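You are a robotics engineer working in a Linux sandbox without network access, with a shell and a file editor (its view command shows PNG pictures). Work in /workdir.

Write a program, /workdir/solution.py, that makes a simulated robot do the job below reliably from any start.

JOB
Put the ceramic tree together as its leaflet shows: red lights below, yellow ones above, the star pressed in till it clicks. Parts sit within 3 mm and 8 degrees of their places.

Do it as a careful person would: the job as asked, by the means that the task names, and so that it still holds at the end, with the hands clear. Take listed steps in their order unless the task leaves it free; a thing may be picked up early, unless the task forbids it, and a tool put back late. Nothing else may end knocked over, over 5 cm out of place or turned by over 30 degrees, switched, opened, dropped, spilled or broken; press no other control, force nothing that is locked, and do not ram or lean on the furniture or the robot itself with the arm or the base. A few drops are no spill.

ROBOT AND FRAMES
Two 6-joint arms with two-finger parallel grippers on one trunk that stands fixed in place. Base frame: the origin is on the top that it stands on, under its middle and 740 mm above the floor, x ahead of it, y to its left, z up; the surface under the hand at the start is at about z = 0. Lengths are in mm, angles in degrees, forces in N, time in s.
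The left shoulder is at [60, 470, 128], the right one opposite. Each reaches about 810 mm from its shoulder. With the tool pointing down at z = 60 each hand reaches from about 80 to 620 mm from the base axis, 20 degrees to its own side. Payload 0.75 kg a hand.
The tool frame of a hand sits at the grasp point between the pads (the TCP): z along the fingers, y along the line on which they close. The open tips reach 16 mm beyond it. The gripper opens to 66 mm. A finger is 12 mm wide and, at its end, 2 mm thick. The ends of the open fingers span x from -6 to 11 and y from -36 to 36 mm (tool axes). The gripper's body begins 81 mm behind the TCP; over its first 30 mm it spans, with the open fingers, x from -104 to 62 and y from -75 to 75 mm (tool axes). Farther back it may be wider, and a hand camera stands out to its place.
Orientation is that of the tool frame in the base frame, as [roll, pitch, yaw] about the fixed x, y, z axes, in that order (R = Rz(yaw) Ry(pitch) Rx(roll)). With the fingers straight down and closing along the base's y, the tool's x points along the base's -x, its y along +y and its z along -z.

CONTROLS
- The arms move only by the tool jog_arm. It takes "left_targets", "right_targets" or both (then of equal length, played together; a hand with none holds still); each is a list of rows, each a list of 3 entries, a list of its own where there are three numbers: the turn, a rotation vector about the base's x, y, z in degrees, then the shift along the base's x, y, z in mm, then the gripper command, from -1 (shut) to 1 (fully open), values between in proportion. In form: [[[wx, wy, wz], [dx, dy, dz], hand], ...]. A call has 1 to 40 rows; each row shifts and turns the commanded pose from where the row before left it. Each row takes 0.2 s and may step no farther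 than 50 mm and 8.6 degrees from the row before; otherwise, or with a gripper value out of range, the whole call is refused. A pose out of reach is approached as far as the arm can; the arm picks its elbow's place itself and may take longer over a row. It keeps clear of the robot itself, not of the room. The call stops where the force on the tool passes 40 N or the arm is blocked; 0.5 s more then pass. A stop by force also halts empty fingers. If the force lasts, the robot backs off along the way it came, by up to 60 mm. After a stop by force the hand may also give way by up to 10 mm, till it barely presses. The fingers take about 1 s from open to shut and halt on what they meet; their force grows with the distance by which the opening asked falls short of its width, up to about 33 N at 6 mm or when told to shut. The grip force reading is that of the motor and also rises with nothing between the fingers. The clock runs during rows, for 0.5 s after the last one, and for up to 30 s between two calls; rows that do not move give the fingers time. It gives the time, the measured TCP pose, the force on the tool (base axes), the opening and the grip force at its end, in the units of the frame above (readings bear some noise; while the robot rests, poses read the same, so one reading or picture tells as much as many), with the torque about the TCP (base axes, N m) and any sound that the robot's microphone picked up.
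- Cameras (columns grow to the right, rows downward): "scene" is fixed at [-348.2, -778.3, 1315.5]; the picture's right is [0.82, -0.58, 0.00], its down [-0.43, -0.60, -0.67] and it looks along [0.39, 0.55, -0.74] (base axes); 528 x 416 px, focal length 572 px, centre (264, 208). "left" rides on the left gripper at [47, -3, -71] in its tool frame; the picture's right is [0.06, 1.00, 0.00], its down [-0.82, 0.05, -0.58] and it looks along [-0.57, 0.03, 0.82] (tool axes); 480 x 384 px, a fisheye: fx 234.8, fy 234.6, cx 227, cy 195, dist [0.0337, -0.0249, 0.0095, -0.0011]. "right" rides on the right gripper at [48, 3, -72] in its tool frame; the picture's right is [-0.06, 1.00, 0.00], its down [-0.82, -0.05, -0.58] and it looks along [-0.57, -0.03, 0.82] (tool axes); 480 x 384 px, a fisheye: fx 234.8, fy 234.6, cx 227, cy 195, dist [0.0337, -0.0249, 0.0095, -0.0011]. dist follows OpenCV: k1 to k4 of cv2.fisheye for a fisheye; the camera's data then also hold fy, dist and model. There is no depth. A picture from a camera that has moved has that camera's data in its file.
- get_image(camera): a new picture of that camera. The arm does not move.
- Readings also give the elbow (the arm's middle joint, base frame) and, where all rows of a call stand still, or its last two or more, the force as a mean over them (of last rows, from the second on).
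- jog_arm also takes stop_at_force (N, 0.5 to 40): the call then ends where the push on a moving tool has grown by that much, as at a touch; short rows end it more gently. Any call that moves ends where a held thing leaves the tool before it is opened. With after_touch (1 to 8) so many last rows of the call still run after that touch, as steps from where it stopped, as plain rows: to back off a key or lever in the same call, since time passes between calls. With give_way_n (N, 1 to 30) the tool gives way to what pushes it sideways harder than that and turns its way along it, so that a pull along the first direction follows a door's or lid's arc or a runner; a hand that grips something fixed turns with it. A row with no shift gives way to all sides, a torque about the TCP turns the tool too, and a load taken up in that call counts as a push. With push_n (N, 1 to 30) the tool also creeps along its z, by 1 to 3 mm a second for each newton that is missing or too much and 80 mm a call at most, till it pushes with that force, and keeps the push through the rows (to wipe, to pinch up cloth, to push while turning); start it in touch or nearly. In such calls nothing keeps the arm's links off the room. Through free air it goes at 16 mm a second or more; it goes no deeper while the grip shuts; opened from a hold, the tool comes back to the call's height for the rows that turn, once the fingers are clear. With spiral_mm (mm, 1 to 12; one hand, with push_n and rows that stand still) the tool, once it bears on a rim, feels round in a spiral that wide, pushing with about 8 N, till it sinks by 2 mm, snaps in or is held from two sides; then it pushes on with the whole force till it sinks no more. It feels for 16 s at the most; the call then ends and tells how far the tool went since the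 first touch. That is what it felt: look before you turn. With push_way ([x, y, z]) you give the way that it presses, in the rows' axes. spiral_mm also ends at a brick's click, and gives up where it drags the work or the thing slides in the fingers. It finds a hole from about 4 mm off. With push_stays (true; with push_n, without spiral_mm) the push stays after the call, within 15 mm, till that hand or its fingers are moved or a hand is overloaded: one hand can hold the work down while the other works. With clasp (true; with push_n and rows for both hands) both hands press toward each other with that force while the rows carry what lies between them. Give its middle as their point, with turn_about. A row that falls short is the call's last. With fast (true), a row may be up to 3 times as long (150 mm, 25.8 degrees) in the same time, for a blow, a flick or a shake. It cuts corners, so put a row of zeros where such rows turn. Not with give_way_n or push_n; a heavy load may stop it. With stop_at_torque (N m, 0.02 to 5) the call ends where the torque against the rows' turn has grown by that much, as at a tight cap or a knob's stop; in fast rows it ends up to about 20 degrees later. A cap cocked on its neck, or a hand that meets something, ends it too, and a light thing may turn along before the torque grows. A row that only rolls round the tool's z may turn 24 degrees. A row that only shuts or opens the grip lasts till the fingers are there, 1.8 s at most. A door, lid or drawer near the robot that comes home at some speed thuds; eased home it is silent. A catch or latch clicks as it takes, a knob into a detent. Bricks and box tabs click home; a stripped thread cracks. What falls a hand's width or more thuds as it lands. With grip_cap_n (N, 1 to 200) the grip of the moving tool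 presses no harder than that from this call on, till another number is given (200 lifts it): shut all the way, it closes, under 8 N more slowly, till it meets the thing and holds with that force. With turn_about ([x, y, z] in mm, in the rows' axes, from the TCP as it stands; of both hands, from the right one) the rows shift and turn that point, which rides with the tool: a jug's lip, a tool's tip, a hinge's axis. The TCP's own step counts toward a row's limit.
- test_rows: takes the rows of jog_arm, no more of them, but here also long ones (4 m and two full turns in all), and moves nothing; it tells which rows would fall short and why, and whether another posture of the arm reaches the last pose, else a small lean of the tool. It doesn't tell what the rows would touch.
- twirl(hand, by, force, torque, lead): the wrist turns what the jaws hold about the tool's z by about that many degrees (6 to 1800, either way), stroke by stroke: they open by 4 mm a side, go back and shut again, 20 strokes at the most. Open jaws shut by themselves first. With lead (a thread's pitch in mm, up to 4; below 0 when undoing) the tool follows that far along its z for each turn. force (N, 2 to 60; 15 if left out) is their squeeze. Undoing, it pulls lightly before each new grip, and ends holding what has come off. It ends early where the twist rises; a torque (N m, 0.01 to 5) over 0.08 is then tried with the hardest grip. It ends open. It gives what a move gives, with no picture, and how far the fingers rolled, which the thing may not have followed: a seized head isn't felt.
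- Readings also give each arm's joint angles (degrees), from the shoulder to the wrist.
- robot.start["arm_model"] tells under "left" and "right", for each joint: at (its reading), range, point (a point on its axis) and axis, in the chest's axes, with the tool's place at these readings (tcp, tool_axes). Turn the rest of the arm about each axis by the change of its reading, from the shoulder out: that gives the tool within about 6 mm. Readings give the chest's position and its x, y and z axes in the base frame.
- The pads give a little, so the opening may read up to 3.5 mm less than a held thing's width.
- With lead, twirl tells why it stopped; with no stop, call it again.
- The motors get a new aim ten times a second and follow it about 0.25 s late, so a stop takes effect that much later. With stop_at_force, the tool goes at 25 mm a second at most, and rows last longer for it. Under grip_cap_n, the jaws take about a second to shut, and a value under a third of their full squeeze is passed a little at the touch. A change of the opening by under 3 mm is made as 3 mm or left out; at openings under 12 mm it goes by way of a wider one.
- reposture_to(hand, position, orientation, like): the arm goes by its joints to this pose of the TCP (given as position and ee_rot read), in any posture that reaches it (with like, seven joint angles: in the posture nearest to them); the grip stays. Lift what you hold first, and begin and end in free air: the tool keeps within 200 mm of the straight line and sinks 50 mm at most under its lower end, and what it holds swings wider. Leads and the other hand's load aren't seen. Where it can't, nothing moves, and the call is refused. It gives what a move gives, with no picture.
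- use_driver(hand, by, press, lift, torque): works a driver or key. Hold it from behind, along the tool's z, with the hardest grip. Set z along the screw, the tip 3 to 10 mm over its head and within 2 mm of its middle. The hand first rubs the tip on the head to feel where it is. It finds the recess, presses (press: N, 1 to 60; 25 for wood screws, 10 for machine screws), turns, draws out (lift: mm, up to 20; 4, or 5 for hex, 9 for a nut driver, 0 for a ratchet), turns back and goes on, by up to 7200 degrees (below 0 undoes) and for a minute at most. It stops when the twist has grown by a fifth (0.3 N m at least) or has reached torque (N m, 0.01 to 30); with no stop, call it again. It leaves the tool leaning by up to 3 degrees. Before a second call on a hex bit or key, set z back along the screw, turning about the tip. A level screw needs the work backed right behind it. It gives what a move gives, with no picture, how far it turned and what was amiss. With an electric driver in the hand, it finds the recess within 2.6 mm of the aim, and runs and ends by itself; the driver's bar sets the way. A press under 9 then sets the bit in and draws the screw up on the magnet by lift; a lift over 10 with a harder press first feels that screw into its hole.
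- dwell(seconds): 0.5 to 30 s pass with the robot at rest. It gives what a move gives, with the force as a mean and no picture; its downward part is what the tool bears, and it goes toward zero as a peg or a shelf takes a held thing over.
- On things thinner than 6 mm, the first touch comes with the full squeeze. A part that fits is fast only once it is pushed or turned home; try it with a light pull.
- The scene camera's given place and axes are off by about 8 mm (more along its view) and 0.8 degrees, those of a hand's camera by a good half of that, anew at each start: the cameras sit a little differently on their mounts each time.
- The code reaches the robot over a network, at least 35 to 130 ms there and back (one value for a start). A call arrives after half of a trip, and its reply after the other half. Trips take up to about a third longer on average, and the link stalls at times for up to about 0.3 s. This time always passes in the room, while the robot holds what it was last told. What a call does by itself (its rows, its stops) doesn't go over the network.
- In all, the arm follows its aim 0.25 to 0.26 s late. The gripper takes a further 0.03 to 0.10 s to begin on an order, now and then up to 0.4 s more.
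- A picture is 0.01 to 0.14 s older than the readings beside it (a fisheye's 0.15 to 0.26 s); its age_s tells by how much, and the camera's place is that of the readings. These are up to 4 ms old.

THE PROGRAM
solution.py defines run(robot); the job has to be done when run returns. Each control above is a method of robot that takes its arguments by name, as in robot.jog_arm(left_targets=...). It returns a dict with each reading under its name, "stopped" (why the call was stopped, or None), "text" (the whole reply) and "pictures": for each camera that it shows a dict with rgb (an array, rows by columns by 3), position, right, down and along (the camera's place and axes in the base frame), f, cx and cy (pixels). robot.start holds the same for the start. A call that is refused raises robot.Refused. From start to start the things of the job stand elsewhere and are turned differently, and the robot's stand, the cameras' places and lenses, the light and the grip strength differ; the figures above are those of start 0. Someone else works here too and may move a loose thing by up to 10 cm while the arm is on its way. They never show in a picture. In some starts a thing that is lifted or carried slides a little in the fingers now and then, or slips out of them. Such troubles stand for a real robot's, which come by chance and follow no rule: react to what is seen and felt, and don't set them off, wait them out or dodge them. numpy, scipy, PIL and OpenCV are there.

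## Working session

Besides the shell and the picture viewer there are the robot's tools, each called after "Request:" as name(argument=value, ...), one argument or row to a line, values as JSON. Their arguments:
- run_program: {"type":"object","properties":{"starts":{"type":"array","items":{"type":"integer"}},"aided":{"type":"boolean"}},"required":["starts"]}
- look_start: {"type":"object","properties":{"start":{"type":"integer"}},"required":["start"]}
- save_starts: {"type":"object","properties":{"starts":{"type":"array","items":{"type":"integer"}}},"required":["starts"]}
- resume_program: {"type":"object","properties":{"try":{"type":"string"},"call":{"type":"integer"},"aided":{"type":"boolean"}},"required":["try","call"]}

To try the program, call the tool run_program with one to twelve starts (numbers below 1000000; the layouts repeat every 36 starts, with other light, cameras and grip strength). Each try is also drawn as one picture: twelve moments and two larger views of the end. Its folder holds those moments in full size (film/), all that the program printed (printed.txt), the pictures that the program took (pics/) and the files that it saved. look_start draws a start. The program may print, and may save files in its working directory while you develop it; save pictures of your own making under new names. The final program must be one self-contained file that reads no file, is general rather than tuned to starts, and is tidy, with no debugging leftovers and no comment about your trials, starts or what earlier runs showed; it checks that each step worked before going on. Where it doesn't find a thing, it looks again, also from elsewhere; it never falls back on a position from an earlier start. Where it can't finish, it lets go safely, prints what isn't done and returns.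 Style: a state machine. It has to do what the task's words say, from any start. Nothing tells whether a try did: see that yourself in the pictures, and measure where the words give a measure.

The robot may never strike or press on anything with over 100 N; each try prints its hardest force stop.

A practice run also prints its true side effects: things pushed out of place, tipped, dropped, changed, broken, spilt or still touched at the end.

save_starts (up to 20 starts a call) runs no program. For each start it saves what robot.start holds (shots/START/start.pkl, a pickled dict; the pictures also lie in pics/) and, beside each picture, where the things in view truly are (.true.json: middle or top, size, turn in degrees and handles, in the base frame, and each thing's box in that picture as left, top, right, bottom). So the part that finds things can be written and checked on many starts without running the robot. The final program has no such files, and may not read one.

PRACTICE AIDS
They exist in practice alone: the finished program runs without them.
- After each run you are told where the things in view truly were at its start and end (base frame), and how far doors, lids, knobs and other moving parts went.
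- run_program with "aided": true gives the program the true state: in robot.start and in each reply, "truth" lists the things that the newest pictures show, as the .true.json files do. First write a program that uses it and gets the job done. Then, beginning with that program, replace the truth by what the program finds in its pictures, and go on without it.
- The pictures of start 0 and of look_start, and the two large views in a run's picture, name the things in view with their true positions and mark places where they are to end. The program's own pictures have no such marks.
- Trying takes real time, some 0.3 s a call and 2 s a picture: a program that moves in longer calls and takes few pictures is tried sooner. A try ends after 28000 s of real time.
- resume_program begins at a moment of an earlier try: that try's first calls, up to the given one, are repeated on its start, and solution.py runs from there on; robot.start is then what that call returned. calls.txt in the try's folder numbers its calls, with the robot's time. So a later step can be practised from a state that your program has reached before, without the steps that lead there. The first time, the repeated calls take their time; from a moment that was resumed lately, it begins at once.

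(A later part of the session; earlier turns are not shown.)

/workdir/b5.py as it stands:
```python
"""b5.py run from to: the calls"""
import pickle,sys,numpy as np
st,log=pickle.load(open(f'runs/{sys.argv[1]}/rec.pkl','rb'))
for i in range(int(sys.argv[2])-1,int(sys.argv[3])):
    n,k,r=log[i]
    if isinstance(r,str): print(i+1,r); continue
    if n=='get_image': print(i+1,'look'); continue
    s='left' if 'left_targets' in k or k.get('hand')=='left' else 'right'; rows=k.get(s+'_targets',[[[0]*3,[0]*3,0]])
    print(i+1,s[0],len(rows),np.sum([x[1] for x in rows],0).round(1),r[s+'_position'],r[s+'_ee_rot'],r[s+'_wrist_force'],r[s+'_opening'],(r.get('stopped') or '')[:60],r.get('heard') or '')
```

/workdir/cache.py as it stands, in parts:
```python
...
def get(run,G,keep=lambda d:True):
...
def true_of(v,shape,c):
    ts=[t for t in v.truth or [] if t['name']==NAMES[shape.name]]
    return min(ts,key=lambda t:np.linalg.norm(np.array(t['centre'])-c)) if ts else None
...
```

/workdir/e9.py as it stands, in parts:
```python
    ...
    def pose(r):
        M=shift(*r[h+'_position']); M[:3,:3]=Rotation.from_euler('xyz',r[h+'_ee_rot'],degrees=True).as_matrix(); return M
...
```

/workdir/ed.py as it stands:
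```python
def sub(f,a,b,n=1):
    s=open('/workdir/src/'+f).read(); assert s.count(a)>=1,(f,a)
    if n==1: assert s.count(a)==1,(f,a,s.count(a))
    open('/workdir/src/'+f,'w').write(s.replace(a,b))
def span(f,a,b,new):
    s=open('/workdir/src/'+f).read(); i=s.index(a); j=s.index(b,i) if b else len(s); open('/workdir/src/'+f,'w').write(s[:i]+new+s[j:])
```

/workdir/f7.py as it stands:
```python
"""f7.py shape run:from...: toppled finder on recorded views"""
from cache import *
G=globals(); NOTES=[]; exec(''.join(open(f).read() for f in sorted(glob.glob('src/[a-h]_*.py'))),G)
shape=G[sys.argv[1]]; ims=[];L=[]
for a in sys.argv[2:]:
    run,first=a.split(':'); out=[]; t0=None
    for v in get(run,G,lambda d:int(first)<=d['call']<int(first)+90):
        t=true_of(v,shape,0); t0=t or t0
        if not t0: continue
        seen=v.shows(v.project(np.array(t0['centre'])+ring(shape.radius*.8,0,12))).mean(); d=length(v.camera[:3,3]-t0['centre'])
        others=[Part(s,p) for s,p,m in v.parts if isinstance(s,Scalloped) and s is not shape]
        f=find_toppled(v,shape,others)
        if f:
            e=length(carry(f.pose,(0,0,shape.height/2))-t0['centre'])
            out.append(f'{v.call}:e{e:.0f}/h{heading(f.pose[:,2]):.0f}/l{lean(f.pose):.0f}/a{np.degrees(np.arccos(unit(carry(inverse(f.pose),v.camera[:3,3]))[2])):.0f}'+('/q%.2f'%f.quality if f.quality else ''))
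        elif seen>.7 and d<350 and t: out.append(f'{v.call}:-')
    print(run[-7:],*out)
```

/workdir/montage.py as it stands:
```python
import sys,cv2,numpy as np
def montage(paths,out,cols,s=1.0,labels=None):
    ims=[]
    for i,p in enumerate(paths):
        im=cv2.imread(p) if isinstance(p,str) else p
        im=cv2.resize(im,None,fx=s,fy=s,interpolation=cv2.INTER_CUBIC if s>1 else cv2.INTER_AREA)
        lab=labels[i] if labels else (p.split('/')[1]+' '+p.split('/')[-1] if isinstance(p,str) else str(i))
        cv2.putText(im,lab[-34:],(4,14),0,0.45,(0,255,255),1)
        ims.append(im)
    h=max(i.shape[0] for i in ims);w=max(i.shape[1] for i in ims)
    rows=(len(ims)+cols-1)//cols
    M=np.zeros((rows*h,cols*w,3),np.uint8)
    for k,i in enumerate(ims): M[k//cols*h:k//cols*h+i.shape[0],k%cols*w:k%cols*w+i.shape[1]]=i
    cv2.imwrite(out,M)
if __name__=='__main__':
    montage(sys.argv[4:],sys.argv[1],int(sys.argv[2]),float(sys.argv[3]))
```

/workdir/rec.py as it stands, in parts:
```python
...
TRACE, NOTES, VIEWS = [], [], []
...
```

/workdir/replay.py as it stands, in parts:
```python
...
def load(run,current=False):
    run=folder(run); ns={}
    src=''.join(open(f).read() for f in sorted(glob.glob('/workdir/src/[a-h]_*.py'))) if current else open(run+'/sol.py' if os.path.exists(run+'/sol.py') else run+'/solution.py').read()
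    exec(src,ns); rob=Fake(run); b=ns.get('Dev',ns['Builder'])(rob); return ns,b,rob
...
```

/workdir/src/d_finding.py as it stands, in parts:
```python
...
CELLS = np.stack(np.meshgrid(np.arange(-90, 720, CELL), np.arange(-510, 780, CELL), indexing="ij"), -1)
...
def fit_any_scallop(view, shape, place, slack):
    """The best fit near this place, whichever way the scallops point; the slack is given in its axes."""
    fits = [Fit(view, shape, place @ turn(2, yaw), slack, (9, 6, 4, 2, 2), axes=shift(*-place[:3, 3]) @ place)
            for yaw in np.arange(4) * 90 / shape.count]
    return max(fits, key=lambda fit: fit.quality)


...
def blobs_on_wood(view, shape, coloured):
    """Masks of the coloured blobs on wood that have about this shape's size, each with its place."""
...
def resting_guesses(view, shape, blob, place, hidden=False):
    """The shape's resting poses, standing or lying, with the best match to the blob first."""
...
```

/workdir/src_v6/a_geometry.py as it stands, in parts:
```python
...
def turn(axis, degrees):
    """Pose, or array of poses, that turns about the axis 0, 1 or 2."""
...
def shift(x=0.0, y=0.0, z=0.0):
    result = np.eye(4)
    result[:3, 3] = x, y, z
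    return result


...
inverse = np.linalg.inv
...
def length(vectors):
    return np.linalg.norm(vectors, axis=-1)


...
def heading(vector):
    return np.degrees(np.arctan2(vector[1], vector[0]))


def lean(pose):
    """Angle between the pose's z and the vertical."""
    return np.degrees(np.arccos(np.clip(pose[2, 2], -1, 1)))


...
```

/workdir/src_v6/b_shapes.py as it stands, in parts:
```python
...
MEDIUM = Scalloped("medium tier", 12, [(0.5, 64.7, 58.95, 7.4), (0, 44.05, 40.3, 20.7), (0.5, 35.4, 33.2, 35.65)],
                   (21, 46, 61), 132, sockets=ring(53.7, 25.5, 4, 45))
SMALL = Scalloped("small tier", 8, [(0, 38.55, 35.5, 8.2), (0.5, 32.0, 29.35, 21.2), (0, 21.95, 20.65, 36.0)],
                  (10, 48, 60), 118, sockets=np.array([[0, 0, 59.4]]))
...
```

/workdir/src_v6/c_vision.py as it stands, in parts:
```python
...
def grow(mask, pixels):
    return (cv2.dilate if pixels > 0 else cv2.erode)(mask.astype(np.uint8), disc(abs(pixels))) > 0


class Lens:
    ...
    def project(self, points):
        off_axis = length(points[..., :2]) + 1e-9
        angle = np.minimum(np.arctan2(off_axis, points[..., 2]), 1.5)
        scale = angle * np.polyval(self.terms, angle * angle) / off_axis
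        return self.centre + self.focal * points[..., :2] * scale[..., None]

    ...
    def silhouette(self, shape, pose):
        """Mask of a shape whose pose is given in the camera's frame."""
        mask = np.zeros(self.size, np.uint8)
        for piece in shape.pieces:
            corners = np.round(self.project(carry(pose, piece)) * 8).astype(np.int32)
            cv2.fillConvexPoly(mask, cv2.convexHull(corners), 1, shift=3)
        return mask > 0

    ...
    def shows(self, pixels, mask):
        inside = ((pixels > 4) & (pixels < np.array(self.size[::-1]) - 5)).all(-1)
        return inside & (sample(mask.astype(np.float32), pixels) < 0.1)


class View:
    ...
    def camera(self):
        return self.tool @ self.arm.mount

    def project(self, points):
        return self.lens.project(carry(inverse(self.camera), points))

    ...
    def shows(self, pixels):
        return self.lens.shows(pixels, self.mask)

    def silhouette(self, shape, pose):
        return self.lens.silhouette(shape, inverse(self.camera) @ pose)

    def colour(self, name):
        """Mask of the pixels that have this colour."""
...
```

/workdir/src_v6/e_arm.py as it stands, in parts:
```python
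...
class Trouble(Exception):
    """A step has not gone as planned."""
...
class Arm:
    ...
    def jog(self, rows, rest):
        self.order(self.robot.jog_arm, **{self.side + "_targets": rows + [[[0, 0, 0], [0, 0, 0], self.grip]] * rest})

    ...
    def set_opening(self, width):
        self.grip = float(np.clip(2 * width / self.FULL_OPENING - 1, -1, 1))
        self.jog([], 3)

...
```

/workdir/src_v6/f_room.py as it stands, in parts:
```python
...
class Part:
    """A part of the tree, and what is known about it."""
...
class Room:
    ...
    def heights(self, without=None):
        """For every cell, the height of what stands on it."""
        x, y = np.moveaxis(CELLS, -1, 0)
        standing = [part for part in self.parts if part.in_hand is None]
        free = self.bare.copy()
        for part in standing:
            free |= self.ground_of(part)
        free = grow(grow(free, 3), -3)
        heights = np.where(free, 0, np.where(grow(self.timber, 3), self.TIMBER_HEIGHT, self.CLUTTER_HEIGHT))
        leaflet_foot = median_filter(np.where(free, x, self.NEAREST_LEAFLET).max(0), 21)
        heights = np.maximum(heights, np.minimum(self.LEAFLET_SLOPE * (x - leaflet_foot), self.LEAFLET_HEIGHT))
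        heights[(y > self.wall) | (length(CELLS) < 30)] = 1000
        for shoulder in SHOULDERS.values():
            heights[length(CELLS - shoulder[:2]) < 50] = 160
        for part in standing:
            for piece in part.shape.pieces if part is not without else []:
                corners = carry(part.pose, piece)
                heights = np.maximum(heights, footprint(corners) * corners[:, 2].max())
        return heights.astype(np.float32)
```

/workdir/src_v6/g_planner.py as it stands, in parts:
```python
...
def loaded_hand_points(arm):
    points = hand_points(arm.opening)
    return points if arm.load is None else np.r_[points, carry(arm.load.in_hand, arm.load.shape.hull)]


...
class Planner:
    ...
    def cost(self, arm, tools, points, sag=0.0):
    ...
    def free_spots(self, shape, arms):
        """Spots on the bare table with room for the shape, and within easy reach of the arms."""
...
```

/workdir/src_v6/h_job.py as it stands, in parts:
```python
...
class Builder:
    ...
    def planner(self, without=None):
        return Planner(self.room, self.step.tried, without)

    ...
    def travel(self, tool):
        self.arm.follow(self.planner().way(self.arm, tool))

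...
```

```bash
cd /workdir && export OMP_NUM_THREADS=1 OPENBLAS_NUM_THREADS=1 && python3 b5.py 030_start24 512 520; python3 b5.py 030_start35 583 586;  python3 b5.py 030_start35 646 649; grep -ho 'risk [0-9]*' runs/02[5-9]_*/trace.txt | awk '{print $2}' | sort -n | tr '\n' ' '; cat replay.py | head -30
cat > x5.py <<'E'


class Dev(Builder):
    """tips the upper tiers over on purpose, and leaves the lights out"""
    def __init__(s, robot):
        super().__init__(robot); s.rng = np.random.default_rng(int(abs(robot.start['left_position'][0]) * 10)); s.todo = {MEDIUM, SMALL}
        s.steps = [st for st in s.steps if st.socket is None]; s.step = s.steps[0]; s.clicked = True
    def deliver(s):
        arm = s.arm; load = arm.load
        if load.shape in s.todo and load.shape is s.step.shape:
            s.todo.remove(load.shape); P = s.planner(); spots = list(P.free_spots(load.shape, (arm,)))[:8]
            poses = np.array([shift(*sp, load.shape.radius + 30) @ turn(2, yaw) @ turn(1, 100) @ turn(2, spin) @ shift(z=-20) for sp in spots for yaw in range(0, 360, 30) for spin in range(0, 360, 45)])
            tools = poses @ inverse(load.in_hand); c = P.cost(arm, tools, loaded_hand_points(arm)) + s.rng.uniform(0, 3, len(tools))
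            s.travel(tools[c.argmin()]); arm.set_opening(66); arm.jog([], 5); arm.set_opening(0)
            raise Trouble(f'dev drop cost {c.min():.1f}')
        return super().deliver()
    def inspect(s):
        try: return super().inspect()
        finally:
            p = s.plan.part
            if p.failures: NOTES.append(f'[landed {p.pose[:3, 3].round()} lean {lean(p.pose):.0f} head {heading(p.pose[:, 2]):.0f} {"" if p in s.room.parts else "LOST"}]')
E
```

```text
512 look
513 l 40 [-15.6 -36.6  49.9] [219.0, -58.8, 142.9] [-169.7, 1.8, 114.6] [-3.1, 9.9, -2.4] 66.0  
514 l 40 [-140.5  -22.7   -9.4] [78.8, -81.6, 135.2] [172.5, -12.4, -140.4] [0.1, 3.9, -1.0] 66.0  
515 look
516 l 33 [-226.   108.2   55.6] [-3.4, -110.3, 46.7] [-179.6, -8.6, 177.0] [-1.0, -11.6, 0.8] 66.0 stopped in row 17 (left hand): the arm was blocked (forearm  
517 l 4 [ 0.  -0.7 35.5] [-4.2, -112.6, 90.8] [-178.3, -8.8, 176.9] [0.9, 11.0, -2.6] 66.0  
518 l 3 [0 0 0] [-4.2, -112.7, 90.8] [-178.3, -8.8, 176.8] [1.1, 10.1, -1.3] 66.0  
519 l 35 [-89.2 120.3  73.3] [17.6, -122.1, 84.8] [-171.7, -0.9, -178.0] [1.7, -0.9, -2.1] 66.0  
520 l 4 [-0.8 -0.6 35.2] [5.4, -122.7, 130.7] [-169.8, -0.7, -179.4] [1.6, 6.1, -4.2] 66.0  
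583 l 10 [-42.1 132.   -4.2] [-136.3, 331.7, 166.9] [179.2, -15.3, 134.8] [-1.8, -2.9, 1.5] 65.9  
584 look
585 l 19 [  35.5 -291.4   -9.1] [-107.9, 71.2, 157.7] [-179.0, 22.6, 143.4] [2.2, 3.6, -1.4] 65.9  
586 l 4 [-0.4  0.6 41.1] [-114.0, 67.8, 186.8] [-178.5, 22.5, 143.9] [-1.8, 2.4, -5.0] 65.9  
646 l 5 [-26.4  36.9  -0.3] [-93.8, 241.4, 139.9] [178.5, -2.9, 175.1] [-1.9, -4.7, 0.3] 65.9  
647 look
648 l 40 [ -29.3 -277.4   20. ] [-175.7, 110.6, 298.5] [-171.2, -5.0, 133.3] [3.1, 12.0, -6.0] 65.9  
649 l 2 [-0.2 -0.5  5.7] [-175.9, 110.5, 298.7] [-171.2, -5.1, 133.5] [3.2, 13.1, -6.1] 65.9  
12 13 15 15 17 22 23 23 23 24 26 28 29 29 29 33 34 35 38 39 41 68 139 """replay a recorded run offline: ns,b,rob=load(run); rob.hook(name,kw,reply)"""
import pickle,cv2,numpy as np,sys,os,glob
from montage import montage
np.set_printoptions(precision=2,suppress=True,linewidth=200)
class End(Exception): pass
class Fake:
    class Refused(Exception): pass
    def __init__(s,run):
        s.start,s.log=pickle.load(open(run+'/rec.pkl','rb')); s.i=0; s.truth=None; s.stop=10**9
    def __getattr__(s,name):
        def call(**kw):
            if s.i>=min(len(s.log),s.stop): raise End()
            n,k,r=s.log[s.i]; s.i+=1
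            if n!=name: print('diverged at',s.i,n,name); raise End()
            if isinstance(r,str): raise s.Refused(r)
            r=dict(r)
            if r.get('pictures'): r['pictures']={c:dict(p,rgb=cv2.imdecode(p['rgb'],1)) for c,p in r['pictures'].items()}; s.truth=r.get('truth')
            return r
        return call
def folder(run): return run if os.path.isdir(run) else glob.glob(f'/workdir/runs/{run}*')[0]
def load(run,current=False):
    run=folder(run); ns={}
    src=''.join(open(f).read() for f in sorted(glob.glob('/workdir/src/[a-h]_*.py'))) if current else open(run+'/sol.py' if os.path.exists(run+'/sol.py') else run+'/solution.py').read()
    exec(src,ns); rob=Fake(run); b=ns.get('Dev',ns['Builder'])(rob); return ns,b,rob
def play(b):
    try: b.run()
    except End: pass
def record_views(run):
    """every look with the builder's state"""
    ns,b,rob=load(run); V=[]; old=b.look
```

```bash
cd /workdir && python3 - <<'E'
from ed import *
sub('f_room.py',"heights[(y > self.wall) | (length(CELLS) < 30)] = 1000","heights[(y > self.wall) | (np.hypot(np.maximum(x, 0), y) < 30 + np.clip(-x, 0, 25))] = 1000")
E
./mk.sh x5.py
```

```text
(no output)
```

Request:
run_program(
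  starts=[32,35,11,24],
  aided=true,
)

```text
start 32: the program ran to its end; ended at 332 s after 163 calls; force stops 1, the hardest at 47 N; side effects: none; picture: runs/031_start32/film.png
truly, at the start (base frame, mm): tree base middle [263.0, 136.0, 26.0], turned 25.0 degrees; large tree tier middle [312.0, 468.0, 33.0], turned 100.0 degrees; red peg light middle [257.0, -207.0, 19.0], turned 51.0 degrees; red peg light middle [373.0, 135.0, 19.0], turned 171.0 degrees; red peg light middle [164.0, -163.0, 19.0], turned -175.0 degrees; red peg light middle [85.0, 100.0, 19.0], turned -99.0 degrees; medium tree tier middle [386.0, -47.0, 31.0], turned 75.0 degrees; yellow peg light middle [473.0, 181.0, 19.0], turned -33.0 degrees; yellow peg light middle [437.0, 136.0, 19.0], turned -1.0 degrees; yellow peg light middle [331.0, 316.0, 19.0], turned 167.0 degrees; yellow peg light middle [456.0, 70.0, 19.0], turned 102.0 degrees; small tree tier middle [452.0, 258.0, 30.0], turned -68.0 degrees; star middle [77.0, -195.0, 6.0], turned 73.0 degrees; peg block middle [240.0, -75.0, 8.0], turned -90.0 degrees; long brown ray middle [329.0, -316.0, 14.0], turned 90.0 degrees; long brown ray middle [423.0, -316.0, 14.0], turned 92.0 degrees
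truly, at the end (base frame, mm): tree base middle [263.0, 136.0, 26.0], turned 25.0 degrees; large tree tier middle [263.0, 136.0, 69.0], turned -65.0 degrees; red peg light middle [257.0, -207.0, 19.0], turned 51.0 degrees; red peg light middle [373.0, 135.0, 19.0], turned 171.0 degrees; red peg light middle [164.0, -163.0, 19.0], turned -175.0 degrees; red peg light middle [85.0, 100.0, 19.0], turned -99.0 degrees; medium tree tier middle [263.0, 137.0, 117.0], turned 115.0 degrees; yellow peg light middle [473.0, 181.0, 19.0], turned -33.0 degrees; yellow peg light middle [437.0, 136.0, 19.0], turned -1.0 degrees; yellow peg light middle [331.0, 316.0, 19.0], turned 167.0 degrees; yellow peg light middle [456.0, 70.0, 19.0], turned 102.0 degrees; small tree tier middle [262.0, 137.0, 162.0], turned 115.0 degrees; star middle [77.0, -195.0, 6.0], turned 73.0 degrees; clock back middle [315.0, -580.0, 28.0], turned -90.0 degrees; short teal ray middle [282.0, -330.0, 14.0], turned 88.0 degrees; long brown ray middle [329.0, -316.0, 14.0], turned 90.0 degrees
medium tier: the left arm stopped: stopped in row 8 (left hand): the held thing left the tool; the commanded pose is now the measured one
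the medium tier has slipped out of the fingers
small tier: the left arm stopped: stopped in row 23 (left hand): the force on the tool passed its limit at 47 N (the readings are from after the stop); the commanded pose is now the measured one
The tree is put together.

start 35: the program ran to its end; ended at 758 s after 283 calls; force stops 0; side effects: none; picture: runs/031_start35/film.png
truly, at the start (base frame, mm): tree base middle [297.0, 126.0, 26.0], turned -101.0 degrees; large tree tier middle [264.0, 351.0, 33.0], turned 56.0 degrees; red peg light middle [252.0, 8.0, 19.0], turned -87.0 degrees; red peg light middle [399.0, 141.0, 19.0], turned -33.0 degrees; red peg light middle [414.0, 41.0, 19.0], turned 67.0 degrees; red peg light middle [427.0, -229.0, 19.0], turned -93.0 degrees; medium tree tier middle [464.0, -110.0, 31.0], turned 89.0 degrees; yellow peg light middle [379.0, -263.0, 19.0], turned -37.0 degrees; yellow peg light middle [166.0, -212.0, 19.0], turned 94.0 degrees; yellow peg light middle [446.0, 177.0, 19.0], turned 104.0 degrees; yellow peg light middle [166.0, -136.0, 19.0], turned -156.0 degrees; small tree tier middle [464.0, 268.0, 30.0], turned 153.0 degrees; star middle [351.0, -133.0, 6.0], turned 134.0 degrees; peg block middle [290.0, -125.0, 8.0], turned -90.0 degrees; long brown ray middle [379.0, -366.0, 14.0], turned 90.0 degrees; long brown ray middle [286.0, -366.0, 14.0], turned 88.0 degrees
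truly, at the end (base frame, mm): tree base middle [297.0, 126.0, 26.0], turned -101.0 degrees; large tree tier middle [297.0, 126.0, 69.0], turned -11.0 degrees; red peg light middle [252.0, 8.0, 19.0], turned -87.0 degrees; red peg light middle [414.0, 41.0, 19.0], turned 67.0 degrees; red peg light middle [427.0, -229.0, 19.0], turned -93.0 degrees; medium tree tier middle [464.0, -66.0, 32.0], turned 20.0 degrees; yellow peg light middle [379.0, -263.0, 19.0], turned -37.0 degrees; yellow peg light middle [166.0, -212.0, 19.0], turned 94.0 degrees; yellow peg light middle [446.0, 177.0, 19.0], turned 104.0 degrees; yellow peg light middle [166.0, -136.0, 19.0], turned -156.0 degrees; small tree tier middle [464.0, 268.0, 30.0], turned 153.0 degrees; star middle [351.0, -133.0, 6.0], turned 134.0 degrees; short teal ray middle [332.0, -380.0, 14.0], turned 88.0 degrees; long brown ray middle [286.0, -366.0, 14.0], turned 88.0 degrees; clock back middle [366.0, -630.0, 28.0], turned -90.0 degrees; long brown ray middle [379.0, -366.0, 14.0], turned 90.0 degrees
medium tier: dev drop cost 0.2
the medium tier has slipped out of the fingers
medium tier: found no medium tier
medium tier: found no medium tier
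medium tier: found no medium tier
Not done: medium tier not in place, small tier not in place.

start 11: the program ran to its end; ended at 357 s after 148 calls; force stops 1, the hardest at 50 N; side effects: none; picture: runs/031_start11/film.png
truly, at the start (base frame, mm): tree base middle [286.0, 254.0, 26.0], turned -90.0 degrees; large tree tier middle [267.0, 445.0, 33.0], turned 166.0 degrees; red peg light middle [378.0, 130.0, 19.0], turned 18.0 degrees; red peg light middle [500.0, 212.0, 19.0], turned -164.0 degrees; red peg light middle [198.0, 151.0, 19.0], turned -34.0 degrees; red peg light middle [444.0, -4.0, 19.0], turned -171.0 degrees; medium tree tier middle [468.0, 107.0, 31.0], turned -92.0 degrees; yellow peg light middle [502.0, -57.0, 19.0], turned 10.0 degrees; yellow peg light middle [492.0, 3.0, 19.0], turned 74.0 degrees; yellow peg light middle [217.0, -38.0, 19.0], turned 40.0 degrees; yellow peg light middle [217.0, 94.0, 19.0], turned -153.0 degrees; small tree tier middle [471.0, 390.0, 30.0], turned -45.0 degrees; star middle [386.0, -80.0, 6.0], turned 89.0 degrees; peg block middle [290.0, 25.0, 8.0], turned -90.0 degrees; long brown ray middle [285.0, -216.0, 14.0], turned 88.0 degrees; short teal ray middle [332.0, -230.0, 14.0], turned 88.0 degrees
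truly, at the end (base frame, mm): large tree tier middle [286.0, 255.0, 69.0], turned 91.0 degrees; red peg light middle [378.0, 130.0, 19.0], turned 18.0 degrees; red peg light middle [500.0, 212.0, 19.0], turned -164.0 degrees; red peg light middle [198.0, 151.0, 19.0], turned -34.0 degrees; red peg light middle [444.0, -4.0, 19.0], turned -171.0 degrees; medium tree tier middle [286.0, 255.0, 117.0], turned -89.0 degrees; yellow peg light middle [502.0, -57.0, 19.0], turned 10.0 degrees; yellow peg light middle [492.0, 3.0, 19.0], turned 74.0 degrees; yellow peg light middle [217.0, -38.0, 19.0], turned 40.0 degrees; yellow peg light middle [217.0, 94.0, 19.0], turned -153.0 degrees; small tree tier middle [286.0, 255.0, 162.0], turned -179.0 degrees; star middle [386.0, -80.0, 6.0], turned 89.0 degrees; clock back middle [365.0, -480.0, 28.0], turned -90.0 degrees; short teal ray middle [332.0, -230.0, 14.0], turned 88.0 degrees; clock dial middle [445.0, -715.0, 7.0], turned -115.0 degrees; long brown ray middle [285.0, -216.0, 14.0], turned 88.0 degrees
medium tier: the left arm stopped: row 4 (row 4: the arm would meet the robot's body; short by 4.0 mm and 1.0 degrees)
while backing off: the left arm stopped: row 1 (row 1: the arm would meet the robot's body; short by 6.0 mm and 0.0 degrees)
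small tier: the left arm stopped: stopped in row 22 (left hand): the force on the tool passed its limit at 50 N (the readings are from after the stop); the commanded pose is now the measured one
The tree is put together.

start 24: the program ran to its end; ended at 1732 s after 581 calls; force stops 0; side effects: none; picture: runs/031_start24/film.png
truly, at the start (base frame, mm): tree base middle [313.0, 174.0, 26.0], turned -114.0 degrees; large tree tier middle [372.0, 428.0, 33.0], turned 21.0 degrees; red peg light middle [433.0, 89.0, 19.0], turned -2.0 degrees; red peg light middle [155.0, 86.0, 19.0], turned -177.0 degrees; red peg light middle [390.0, -168.0, 19.0], turned -79.0 degrees; red peg light middle [387.0, -234.0, 19.0], turned 51.0 degrees; medium tree tier middle [455.0, -42.0, 31.0], turned -33.0 degrees; yellow peg light middle [496.0, 129.0, 19.0], turned -5.0 degrees; yellow peg light middle [162.0, 6.0, 19.0], turned -131.0 degrees; yellow peg light middle [185.0, 64.0, 19.0], turned 61.0 degrees; small tree tier middle [489.0, 233.0, 30.0], turned 24.0 degrees; star middle [108.0, 24.0, 6.0], turned -18.0 degrees; peg block middle [290.0, -125.0, 8.0], turned -90.0 degrees; long brown ray middle [379.0, -366.0, 14.0], turned 90.0 degrees; long brown ray middle [286.0, -366.0, 14.0], turned 88.0 degrees; short teal ray middle [332.0, -380.0, 14.0], turned 88.0 degrees
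truly, at the end (base frame, mm): tree base middle [313.0, 174.0, 26.0], turned -114.0 degrees; large tree tier middle [313.0, 174.0, 69.0], turned -24.0 degrees; red peg light middle [433.0, 89.0, 19.0], turned -2.0 degrees; red peg light middle [390.0, -168.0, 19.0], turned -79.0 degrees; red peg light middle [387.0, -234.0, 19.0], turned 51.0 degrees; medium tree tier middle [372.0, 435.0, 32.0], turned 38.0 degrees; yellow peg light middle [496.0, 129.0, 19.0], turned -5.0 degrees; small tree tier middle [489.0, 233.0, 30.0], turned 24.0 degrees; star middle [108.0, 24.0, 6.0], turned -18.0 degrees; short teal ray middle [332.0, -380.0, 14.0], turned 88.0 degrees; long brown ray middle [286.0, -366.0, 14.0], turned 88.0 degrees; long brown ray middle [379.0, -366.0, 14.0], turned 90.0 degrees; clock back middle [366.0, -630.0, 28.0], turned -90.0 degrees; short teal ray middle [426.0, -380.0, 14.0], turned 90.0 degrees; ray rest middle [400.0, -375.0, 5.0], turned -90.0 degrees; long brown ray middle [473.0, -366.0, 14.0], turned 92.0 degrees
medium tier: dev drop cost 0.2
the medium tier has slipped out of the fingers
medium tier: the medium tier is no longer where it was
medium tier: found no medium tier
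Not done: medium tier not in place, small tier not in place.
```

```bash
cd /workdir && export OMP_NUM_THREADS=1 OPENBLAS_NUM_THREADS=1 && for r in 031_start35 031_start24; do sed -E 's/cpu ([0-9.]*) /\1 /; s/ +/ /g' runs/$r/trace.txt | sed -n '7,40p' | cut -c1-170; done; cat cache.py; cat b1.py; for r in 031_start32 031_start11; do n=$(grep -E 'force on|passed|stopped in row 2[23]' runs/$r/trace.txt | awk '{print $1}' | tail -1); python3 b5.py $r $n $n; done
```

```text
 57 choose large tier left 0.0 cost 0.0 at [149. -34. 72.] 
 59 inspect large tier left 0.3 cost 0.0 at [283. 240. 126.] 
 71 grasp large tier left 0.2 cost 0.0 at [230. 317. 113.] 
 71 deliver large tier left 0.0 cost 0.0 at [230. 317. 113.] 
 90 stack large tier left 0.4 cost 0.0 at [304. 125. 149.] 
 91 check large tier left 0.1 cost 0.0 at [304. 125. 149.] [gap [-0.2 0.4 -1.3 0. 0.1 -0.3]]
 91 choose medium tier left 0.0 cost 0.9 at [304. 125. 149.] 
 94 inspect medium tier right 0.4 cost 0.9 at [ 404. -165. 113.] 
 108 grasp medium tier right 0.2 cost 0.9 at [ 467. -110. 107.] 
 113 deliver medium tier right 0.9 cost 0.9 at [423. -55. 94.] [risk 24] !! dev drop cost 0.2
 116 recover medium tier right 0.0 cost 0.9 at [425. -55. 126.] 
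 128 inspect medium tier right 7.3 cost 0.9 at [302. 11. 183.] [landed [488. -54. 0.] lean 0 head 0 LOST]
 128 choose medium tier right 0.0 cost 0.9 at [302. 11. 183.] 
 179 search medium tier left 22.4 cost 0.9 at [337. 483. 141.] !! found no medium tier
 181 recover medium tier left 0.0 cost 0.9 at [337. 484. 172.] 
 181 choose medium tier left 0.0 cost 0.9 at [337. 484. 172.] 
 230 search medium tier right 24.7 cost 0.9 at [ 120. -260. 195.] !! found no medium tier
 232 recover medium tier right 0.0 cost 0.9 at [ 120. -260. 223.] 
 232 choose medium tier right 0.0 cost 0.9 at [ 120. -260. 223.] 
 279 search medium tier left 27.6 cost 0.9 at [445. 508. 213.] !! found no medium tier
 281 recover medium tier left 0.0 cost 0.9 at [446. 509. 243.] 
 281 give_up medium tier left 0.0 cost 0.9 at [446. 509. 243.] 
 283 finish medium tier left 0.1 cost 0.9 at [302. 499. 312.] 
 64 check large tier left 0.1 cost 0.0 at [323. 173. 148.] [gap [ 0.2 -0.3 -1.5 -0.1 0.3 -0.1]]
 64 choose medium tier left 0.0 cost 0.9 at [323. 173. 148.] 
 66 inspect medium tier left 0.3 cost 0.5 at [431. 14. 133.] 
 78 grasp medium tier left 0.3 cost 0.5 at [457. -39. 100.] 
 83 deliver medium tier left 1.2 cost 0.5 at [338. 411. 94.] [risk 29] !! dev drop cost 0.2
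 86 recover medium tier left 0.0 cost 0.5 at [338. 411. 126.] 
 97 inspect medium tier left 7.4 cost 0.5 at [180. 440. 213.] [landed [391. 435. 52.] lean 132 head 144 LOST]
 97 choose medium tier left 0.0 cost 0.5 at [180. 440. 213.] 
 130 search medium tier left 19.2 cost 0.5 at [413. 389. 176.] 
 130 choose medium tier left 0.3 cost 7.0 at [413. 389. 176.] 
 140 inspect medium tier left 3.9 cost 7.0 at [250. 210. 209.] 
 140 choose medium tier left 0.0 cost 7.0 at [250. 210. 209.] 
 164 search medium tier left 14.4 cost 7.0 at [214. 383. 194.] 
 164 choose medium tier left 0.0 cost 0.1 at [214. 383. 194.] 
 177 inspect medium tier left 7.4 cost 0.1 at [220. 295. 177.] 
 177 choose medium tier left 0.0 cost 0.1 at [220. 295. 177.] 
 212 search medium tier left 21.9 cost 0.1 at [446. 512. 224.] 
 212 choose medium tier left 0.3 cost 7.1 at [446. 512. 224.] 
 225 inspect medium tier left 7.8 cost 7.1 at [157. 231. 235.] 
 225 choose medium tier left 0.0 cost 7.1 at [157. 231. 235.] 
 270 search medium tier left 24.2 cost 7.1 at [451. 513. 143.] 
 282 choose medium tier left 8.2 cost inf at [430. 222. 180.] !! the medium tier is no longer where it was
 284 recover medium tier left 0.0 cost inf at [431. 221. 208.] 
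 284 choose medium tier left 0.0 cost inf at [431. 221. 208.] 
 294 search medium tier left 8.2 cost inf at [ 64. 194. 176.] 
 294 choose medium tier left 0.3 cost 6.8 at [ 64. 194. 176.] 
 304 inspect medium tier left 8.6 cost 6.8 at [198. 266. 235.] 
 304 choose medium tier left 0.0 cost 6.8 at [198. 266. 235.] 
 335 search medium tier left 20.3 cost 6.8 at [386. 491. 161.] 
 335 choose medium tier left 0.3 cost 29.3 at [386. 491. 161.] 
 349 inspect medium tier left 4.3 cost 29.3 at [200. 291. 168.] 
 349 choose medium tier left 0.0 cost 29.3 at [200. 291. 168.] 
 384 search medium tier left 19.7 cost 29.3 at [445. 512. 223.] 
 384 choose medium tier left 0.3 cost 7.1 at [445. 512. 223.] 
"""views of a run: get(run, globals(), keep); python3 cache.py run makes views.pkl by replay"""
from replay import *
import io,contextlib
from types import SimpleNamespace as NS
NAMES={'base':'tree base','large tier':'large tree tier','medium tier':'medium tree tier','small tier':'small tree tier','red light':'red peg light','yellow light':'yellow peg light','star':'star'}
def make(run,last):
    ns,b,rob=load(run); rob.stop=last; out=[]; old=b.look
    def look(*a,**k):
        load=b.arm.load; before=load and load.in_hand; arm=b.arm; by=sys._getframe(1).f_code.co_name
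        try: return old(*a,**k)
        finally: out.append(dict(call=rob.i,by=by,side=arm.side,joints=arm.joints,opening=arm.opening,load=load and load.shape.name,before=before,in_hand=load and load.in_hand,
            step=b.steps.index(b.step),parts=[(p.shape.name,p.pose.copy(),p.mounted) for p in b.room.parts if p.in_hand is None]))
    b.look=look
    with contextlib.redirect_stdout(io.StringIO()): play(b)
    pickle.dump(dict(views=out,errors=b.calibration.errors,arms={s:(a.mount,a.white_balance) for s,a in b.arms.items()},room=(b.room.bare,b.room.timber)),open(folder(run)+'/views.pkl','wb'))
def get(run,G,keep=lambda d:True):
    D=pickle.load(open(folder(run)+'/views.pkl','rb')); start,log=pickle.load(open(folder(run)+'/rec.pkl','rb')); cal=G['Calibration'](); cal.errors=D['errors']; arms={}
    SH={G[k].name:G[k] for k in 'BASE LARGE MEDIUM SMALL RED YELLOW STAR'.split()}; steps=G['leaflet_steps']()
    for s,(m,w) in D['arms'].items(): a=arms[s]=G['Arm'](NS(start=start),s,cal); a.mount,a.white_balance=m,w
    for d in D['views']:
        if not keep(d): continue
        a=arms[d['side']]; a.joints,a.opening=d['joints'],d['opening']; a.load=d['load'] and NS(shape=SH[d['load']],in_hand=d['in_hand']); r=log[d['call']-1][2]
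        v=G['View'](a,cv2.imdecode(r['pictures'][d['side']]['rgb'],1)); v.run=run; v.truth=r.get('truth'); v.room=D.get('room')
        for k in 'call by before in_hand'.split(): setattr(v,k,d[k])
        v.load=d['load'] and SH[d['load']]; v.step=steps[d['step']]; v.parts=[(SH[n],p,m) for n,p,m in d['parts']]; yield v
def true_of(v,shape,c):
    ts=[t for t in v.truth or [] if t['name']==NAMES[shape.name]]
    return min(ts,key=lambda t:np.linalg.norm(np.array(t['centre'])-c)) if ts else None
if __name__=='__main__': make(sys.argv[1],int(sys.argv[2]))
"""b1.py run r call...: pictures with overlays"""
from cache import *
G={'NOTES':[]}; exec(''.join(open(f).read() for f in sorted(glob.glob('src/[a-h]_*.py'))),G)
run=sys.argv[1]; calls=list(map(int,sys.argv[3:])); r=int(sys.argv[2]); ims=[]; L=[]
for v in get(run,G,lambda d:d['call'] in calls):
    im=show(G,v,(3 if r<80 else 2) if r else 1,r,(227,190)); ims.append(im); L.append(str(v.call))
    if v.load: print(v.call,v.by,G['twist'](v.before).round(1),G['twist'](v.in_hand).round(1))
montage(ims,'tmp/a.png',3,1,L)
137 l 24 [ -7.   56.3 -93.9] [418.6, 314.9, 89.3] [-76.7, 28.7, -172.5] [-1.9, 0.1, 5.3] 19.5 stopped in row 23 (left hand): the force on the tool passed  
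124 l 24 [  33.5  -15.5 -170.1] [363.1, 462.1, 100.7] [-72.6, 24.7, -56.0] [0.5, -1.2, 0.4] 19.1 stopped in row 22 (left hand): the force on the tool passed  
```

```bash
cd /workdir && export OMP_NUM_THREADS=1 OPENBLAS_NUM_THREADS=1 && cat > g2.py <<'E'
"""g2.py run shape from to: crops round the true place"""
from cache import *
G=globals(); NOTES=[]; exec(''.join(open(f).read() for f in sorted(glob.glob('src/[a-h]_*.py'))),G)
shape=G[sys.argv[2]]; ims=[];L=[]
for run in sys.argv[1].split(','):
  run,a,b=run.split(':'); t0=None
  for v in get(run,G,lambda d:int(a)<=d['call']<=int(b)):
    t0=true_of(v,shape,0) or t0
    if not t0: continue
    u=v.project(np.array([t0['centre']]))[0]
    if not v.shows(u[None])[0]: continue
    im=np.ascontiguousarray(np.clip(v.rgb,0,255).astype(np.uint8)[...,::-1]); c=np.clip(u,100,[380,284]).astype(int)
    ims.append(cv2.resize(im[c[1]-100:c[1]+100,c[0]-100:c[0]+100],None,fx=1.5,fy=1.5,interpolation=cv2.INTER_CUBIC)); L.append(f'{v.call} d{length(v.camera[:3,3]-t0["centre"]):.0f}')
  print(t0)
montage(ims[:16],'tmp/a.png',4,1,L[:16])
E
python3 g2.py 031_start35:116:128,031_start24:86:97,031_start24:130:140 MEDIUM; python3 f7.py MEDIUM 031_start35:116 031_start24:86
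```

```text
{'name': 'medium tree tier', 'centre': [464.0, -66.0, 32.0], 'size': [126.0, 126.0, 61.0], 'yaw': 20.0, 'tilt': 132, 'foot_top_z': [-35.0, 99.0]}
{'name': 'medium tree tier', 'centre': [371.0, 434.0, 32.0], 'size': [126.0, 126.0, 61.0], 'yaw': 38.0, 'tilt': 132, 'foot_top_z': [-35.0, 99.0]}
{'name': 'medium tree tier', 'centre': [371.0, 434.0, 32.0], 'size': [126.0, 126.0, 61.0], 'yaw': 38.0, 'tilt': 132, 'foot_top_z': [-35.0, 99.0]}
start35 119:- 121:- 124:- 126:- 128:- 169:- 187:-
start24 88:e19/h-24/l132/a133 91:- 93:e15/h144/l132/a151 95:- 97:- 130:e9/h-144/l132/a126 132:- 134:- 136:- 138:- 162:- 164:- 166:- 169:- 171:e8/h-168/l132/a154 174:-
```

View /workdir/tmp/a.png

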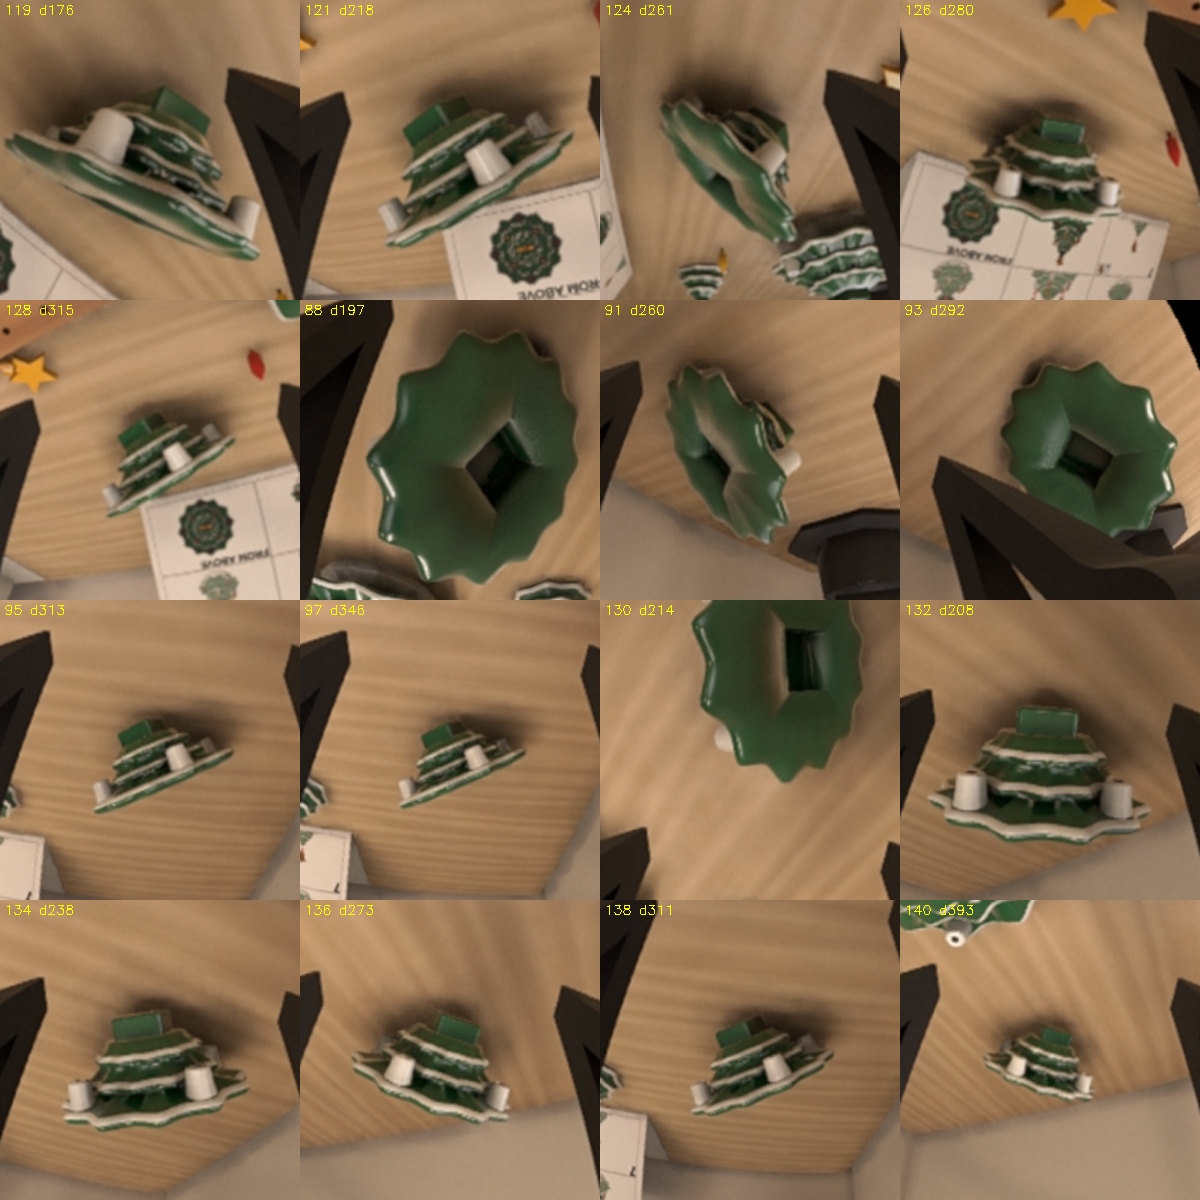

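```bash
cd /workdir && export OMP_NUM_THREADS=1 OPENBLAS_NUM_THREADS=1 && cat > g3.py <<'E'
from cache import *
G=globals(); NOTES=[]; exec(''.join(open(f).read() for f in sorted(glob.glob('src/[a-h]_*.py'))),G)
shape=MEDIUM; ims=[];L=[]
for run,calls in (('031_start35',(119,121,126,128)),('031_start24',(95,132,134,138))):
  t0=None
  for v in get(run,G,lambda d:d['call'] in calls):
    t0=true_of(v,shape,0) or t0; c=np.array(t0['centre']); u=v.project(c[None])[0]
    others=[Part(s,p) for s,p,m in v.parts if isinstance(s,Scalloped) and s is not shape]
    hidden = grow(np.any([v.silhouette(o.shape, o.pose) for o in others], 0), 3)
    green = grow(grow(v.colour("green"), 5), -3) & ~hidden; m=grow(grow(green,-4),4)
    im=np.ascontiguousarray(np.clip(v.rgb,0,255).astype(np.uint8)[...,::-1]); im=cv2.resize(im,None,fx=2,fy=2,interpolation=cv2.INTER_CUBIC)
    def cont(m,col): cv2.drawContours(im,[k*2+1 for k in cv2.findContours(m.astype(np.uint8),cv2.RETR_LIST,cv2.CHAIN_APPROX_NONE)[0]],-1,col,1)
    cont(m,(255,0,255)); out=[]
    for blob,place in blobs_on_wood(v,shape,m):
        g=resting_guesses(v,shape,blob,place,hidden); o=v.silhouette(shape,g[0]); cont(o,(255,255,0))
        f=max((fit_any_scallop(v, shape, guess, (5, 5, 5, 10, 3, 8)) for guess in g[:3]),key=lambda f:f.quality)
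        out.append(f'{place.round()} iou {(o&blob).sum()/(o|blob).sum():.2f} h {heading(g[0][:,2]):.0f} q {f.quality:.2f} h {heading(f.pose[:,2]):.0f} l {lean(f.pose):.0f}')
    print(v.call,out); k=np.clip(u,75,[405,309]).astype(int)*2
    ims.append(im[k[1]-150:k[1]+150,k[0]-150:k[0]+150]); L.append(str(v.call))
montage(ims,'tmp/a.png',4,1,L)
E
python3 g3.py
```

```text
119 []
121 []
126 []
128 []
95 []
132 ['[401. 456.  17.] iou 0.49 h 156 q 0.24 h 178 l 134']
134 ['[410. 442.  17.] iou 0.47 h 132 q 0.29 h -104 l 136']
138 []
```

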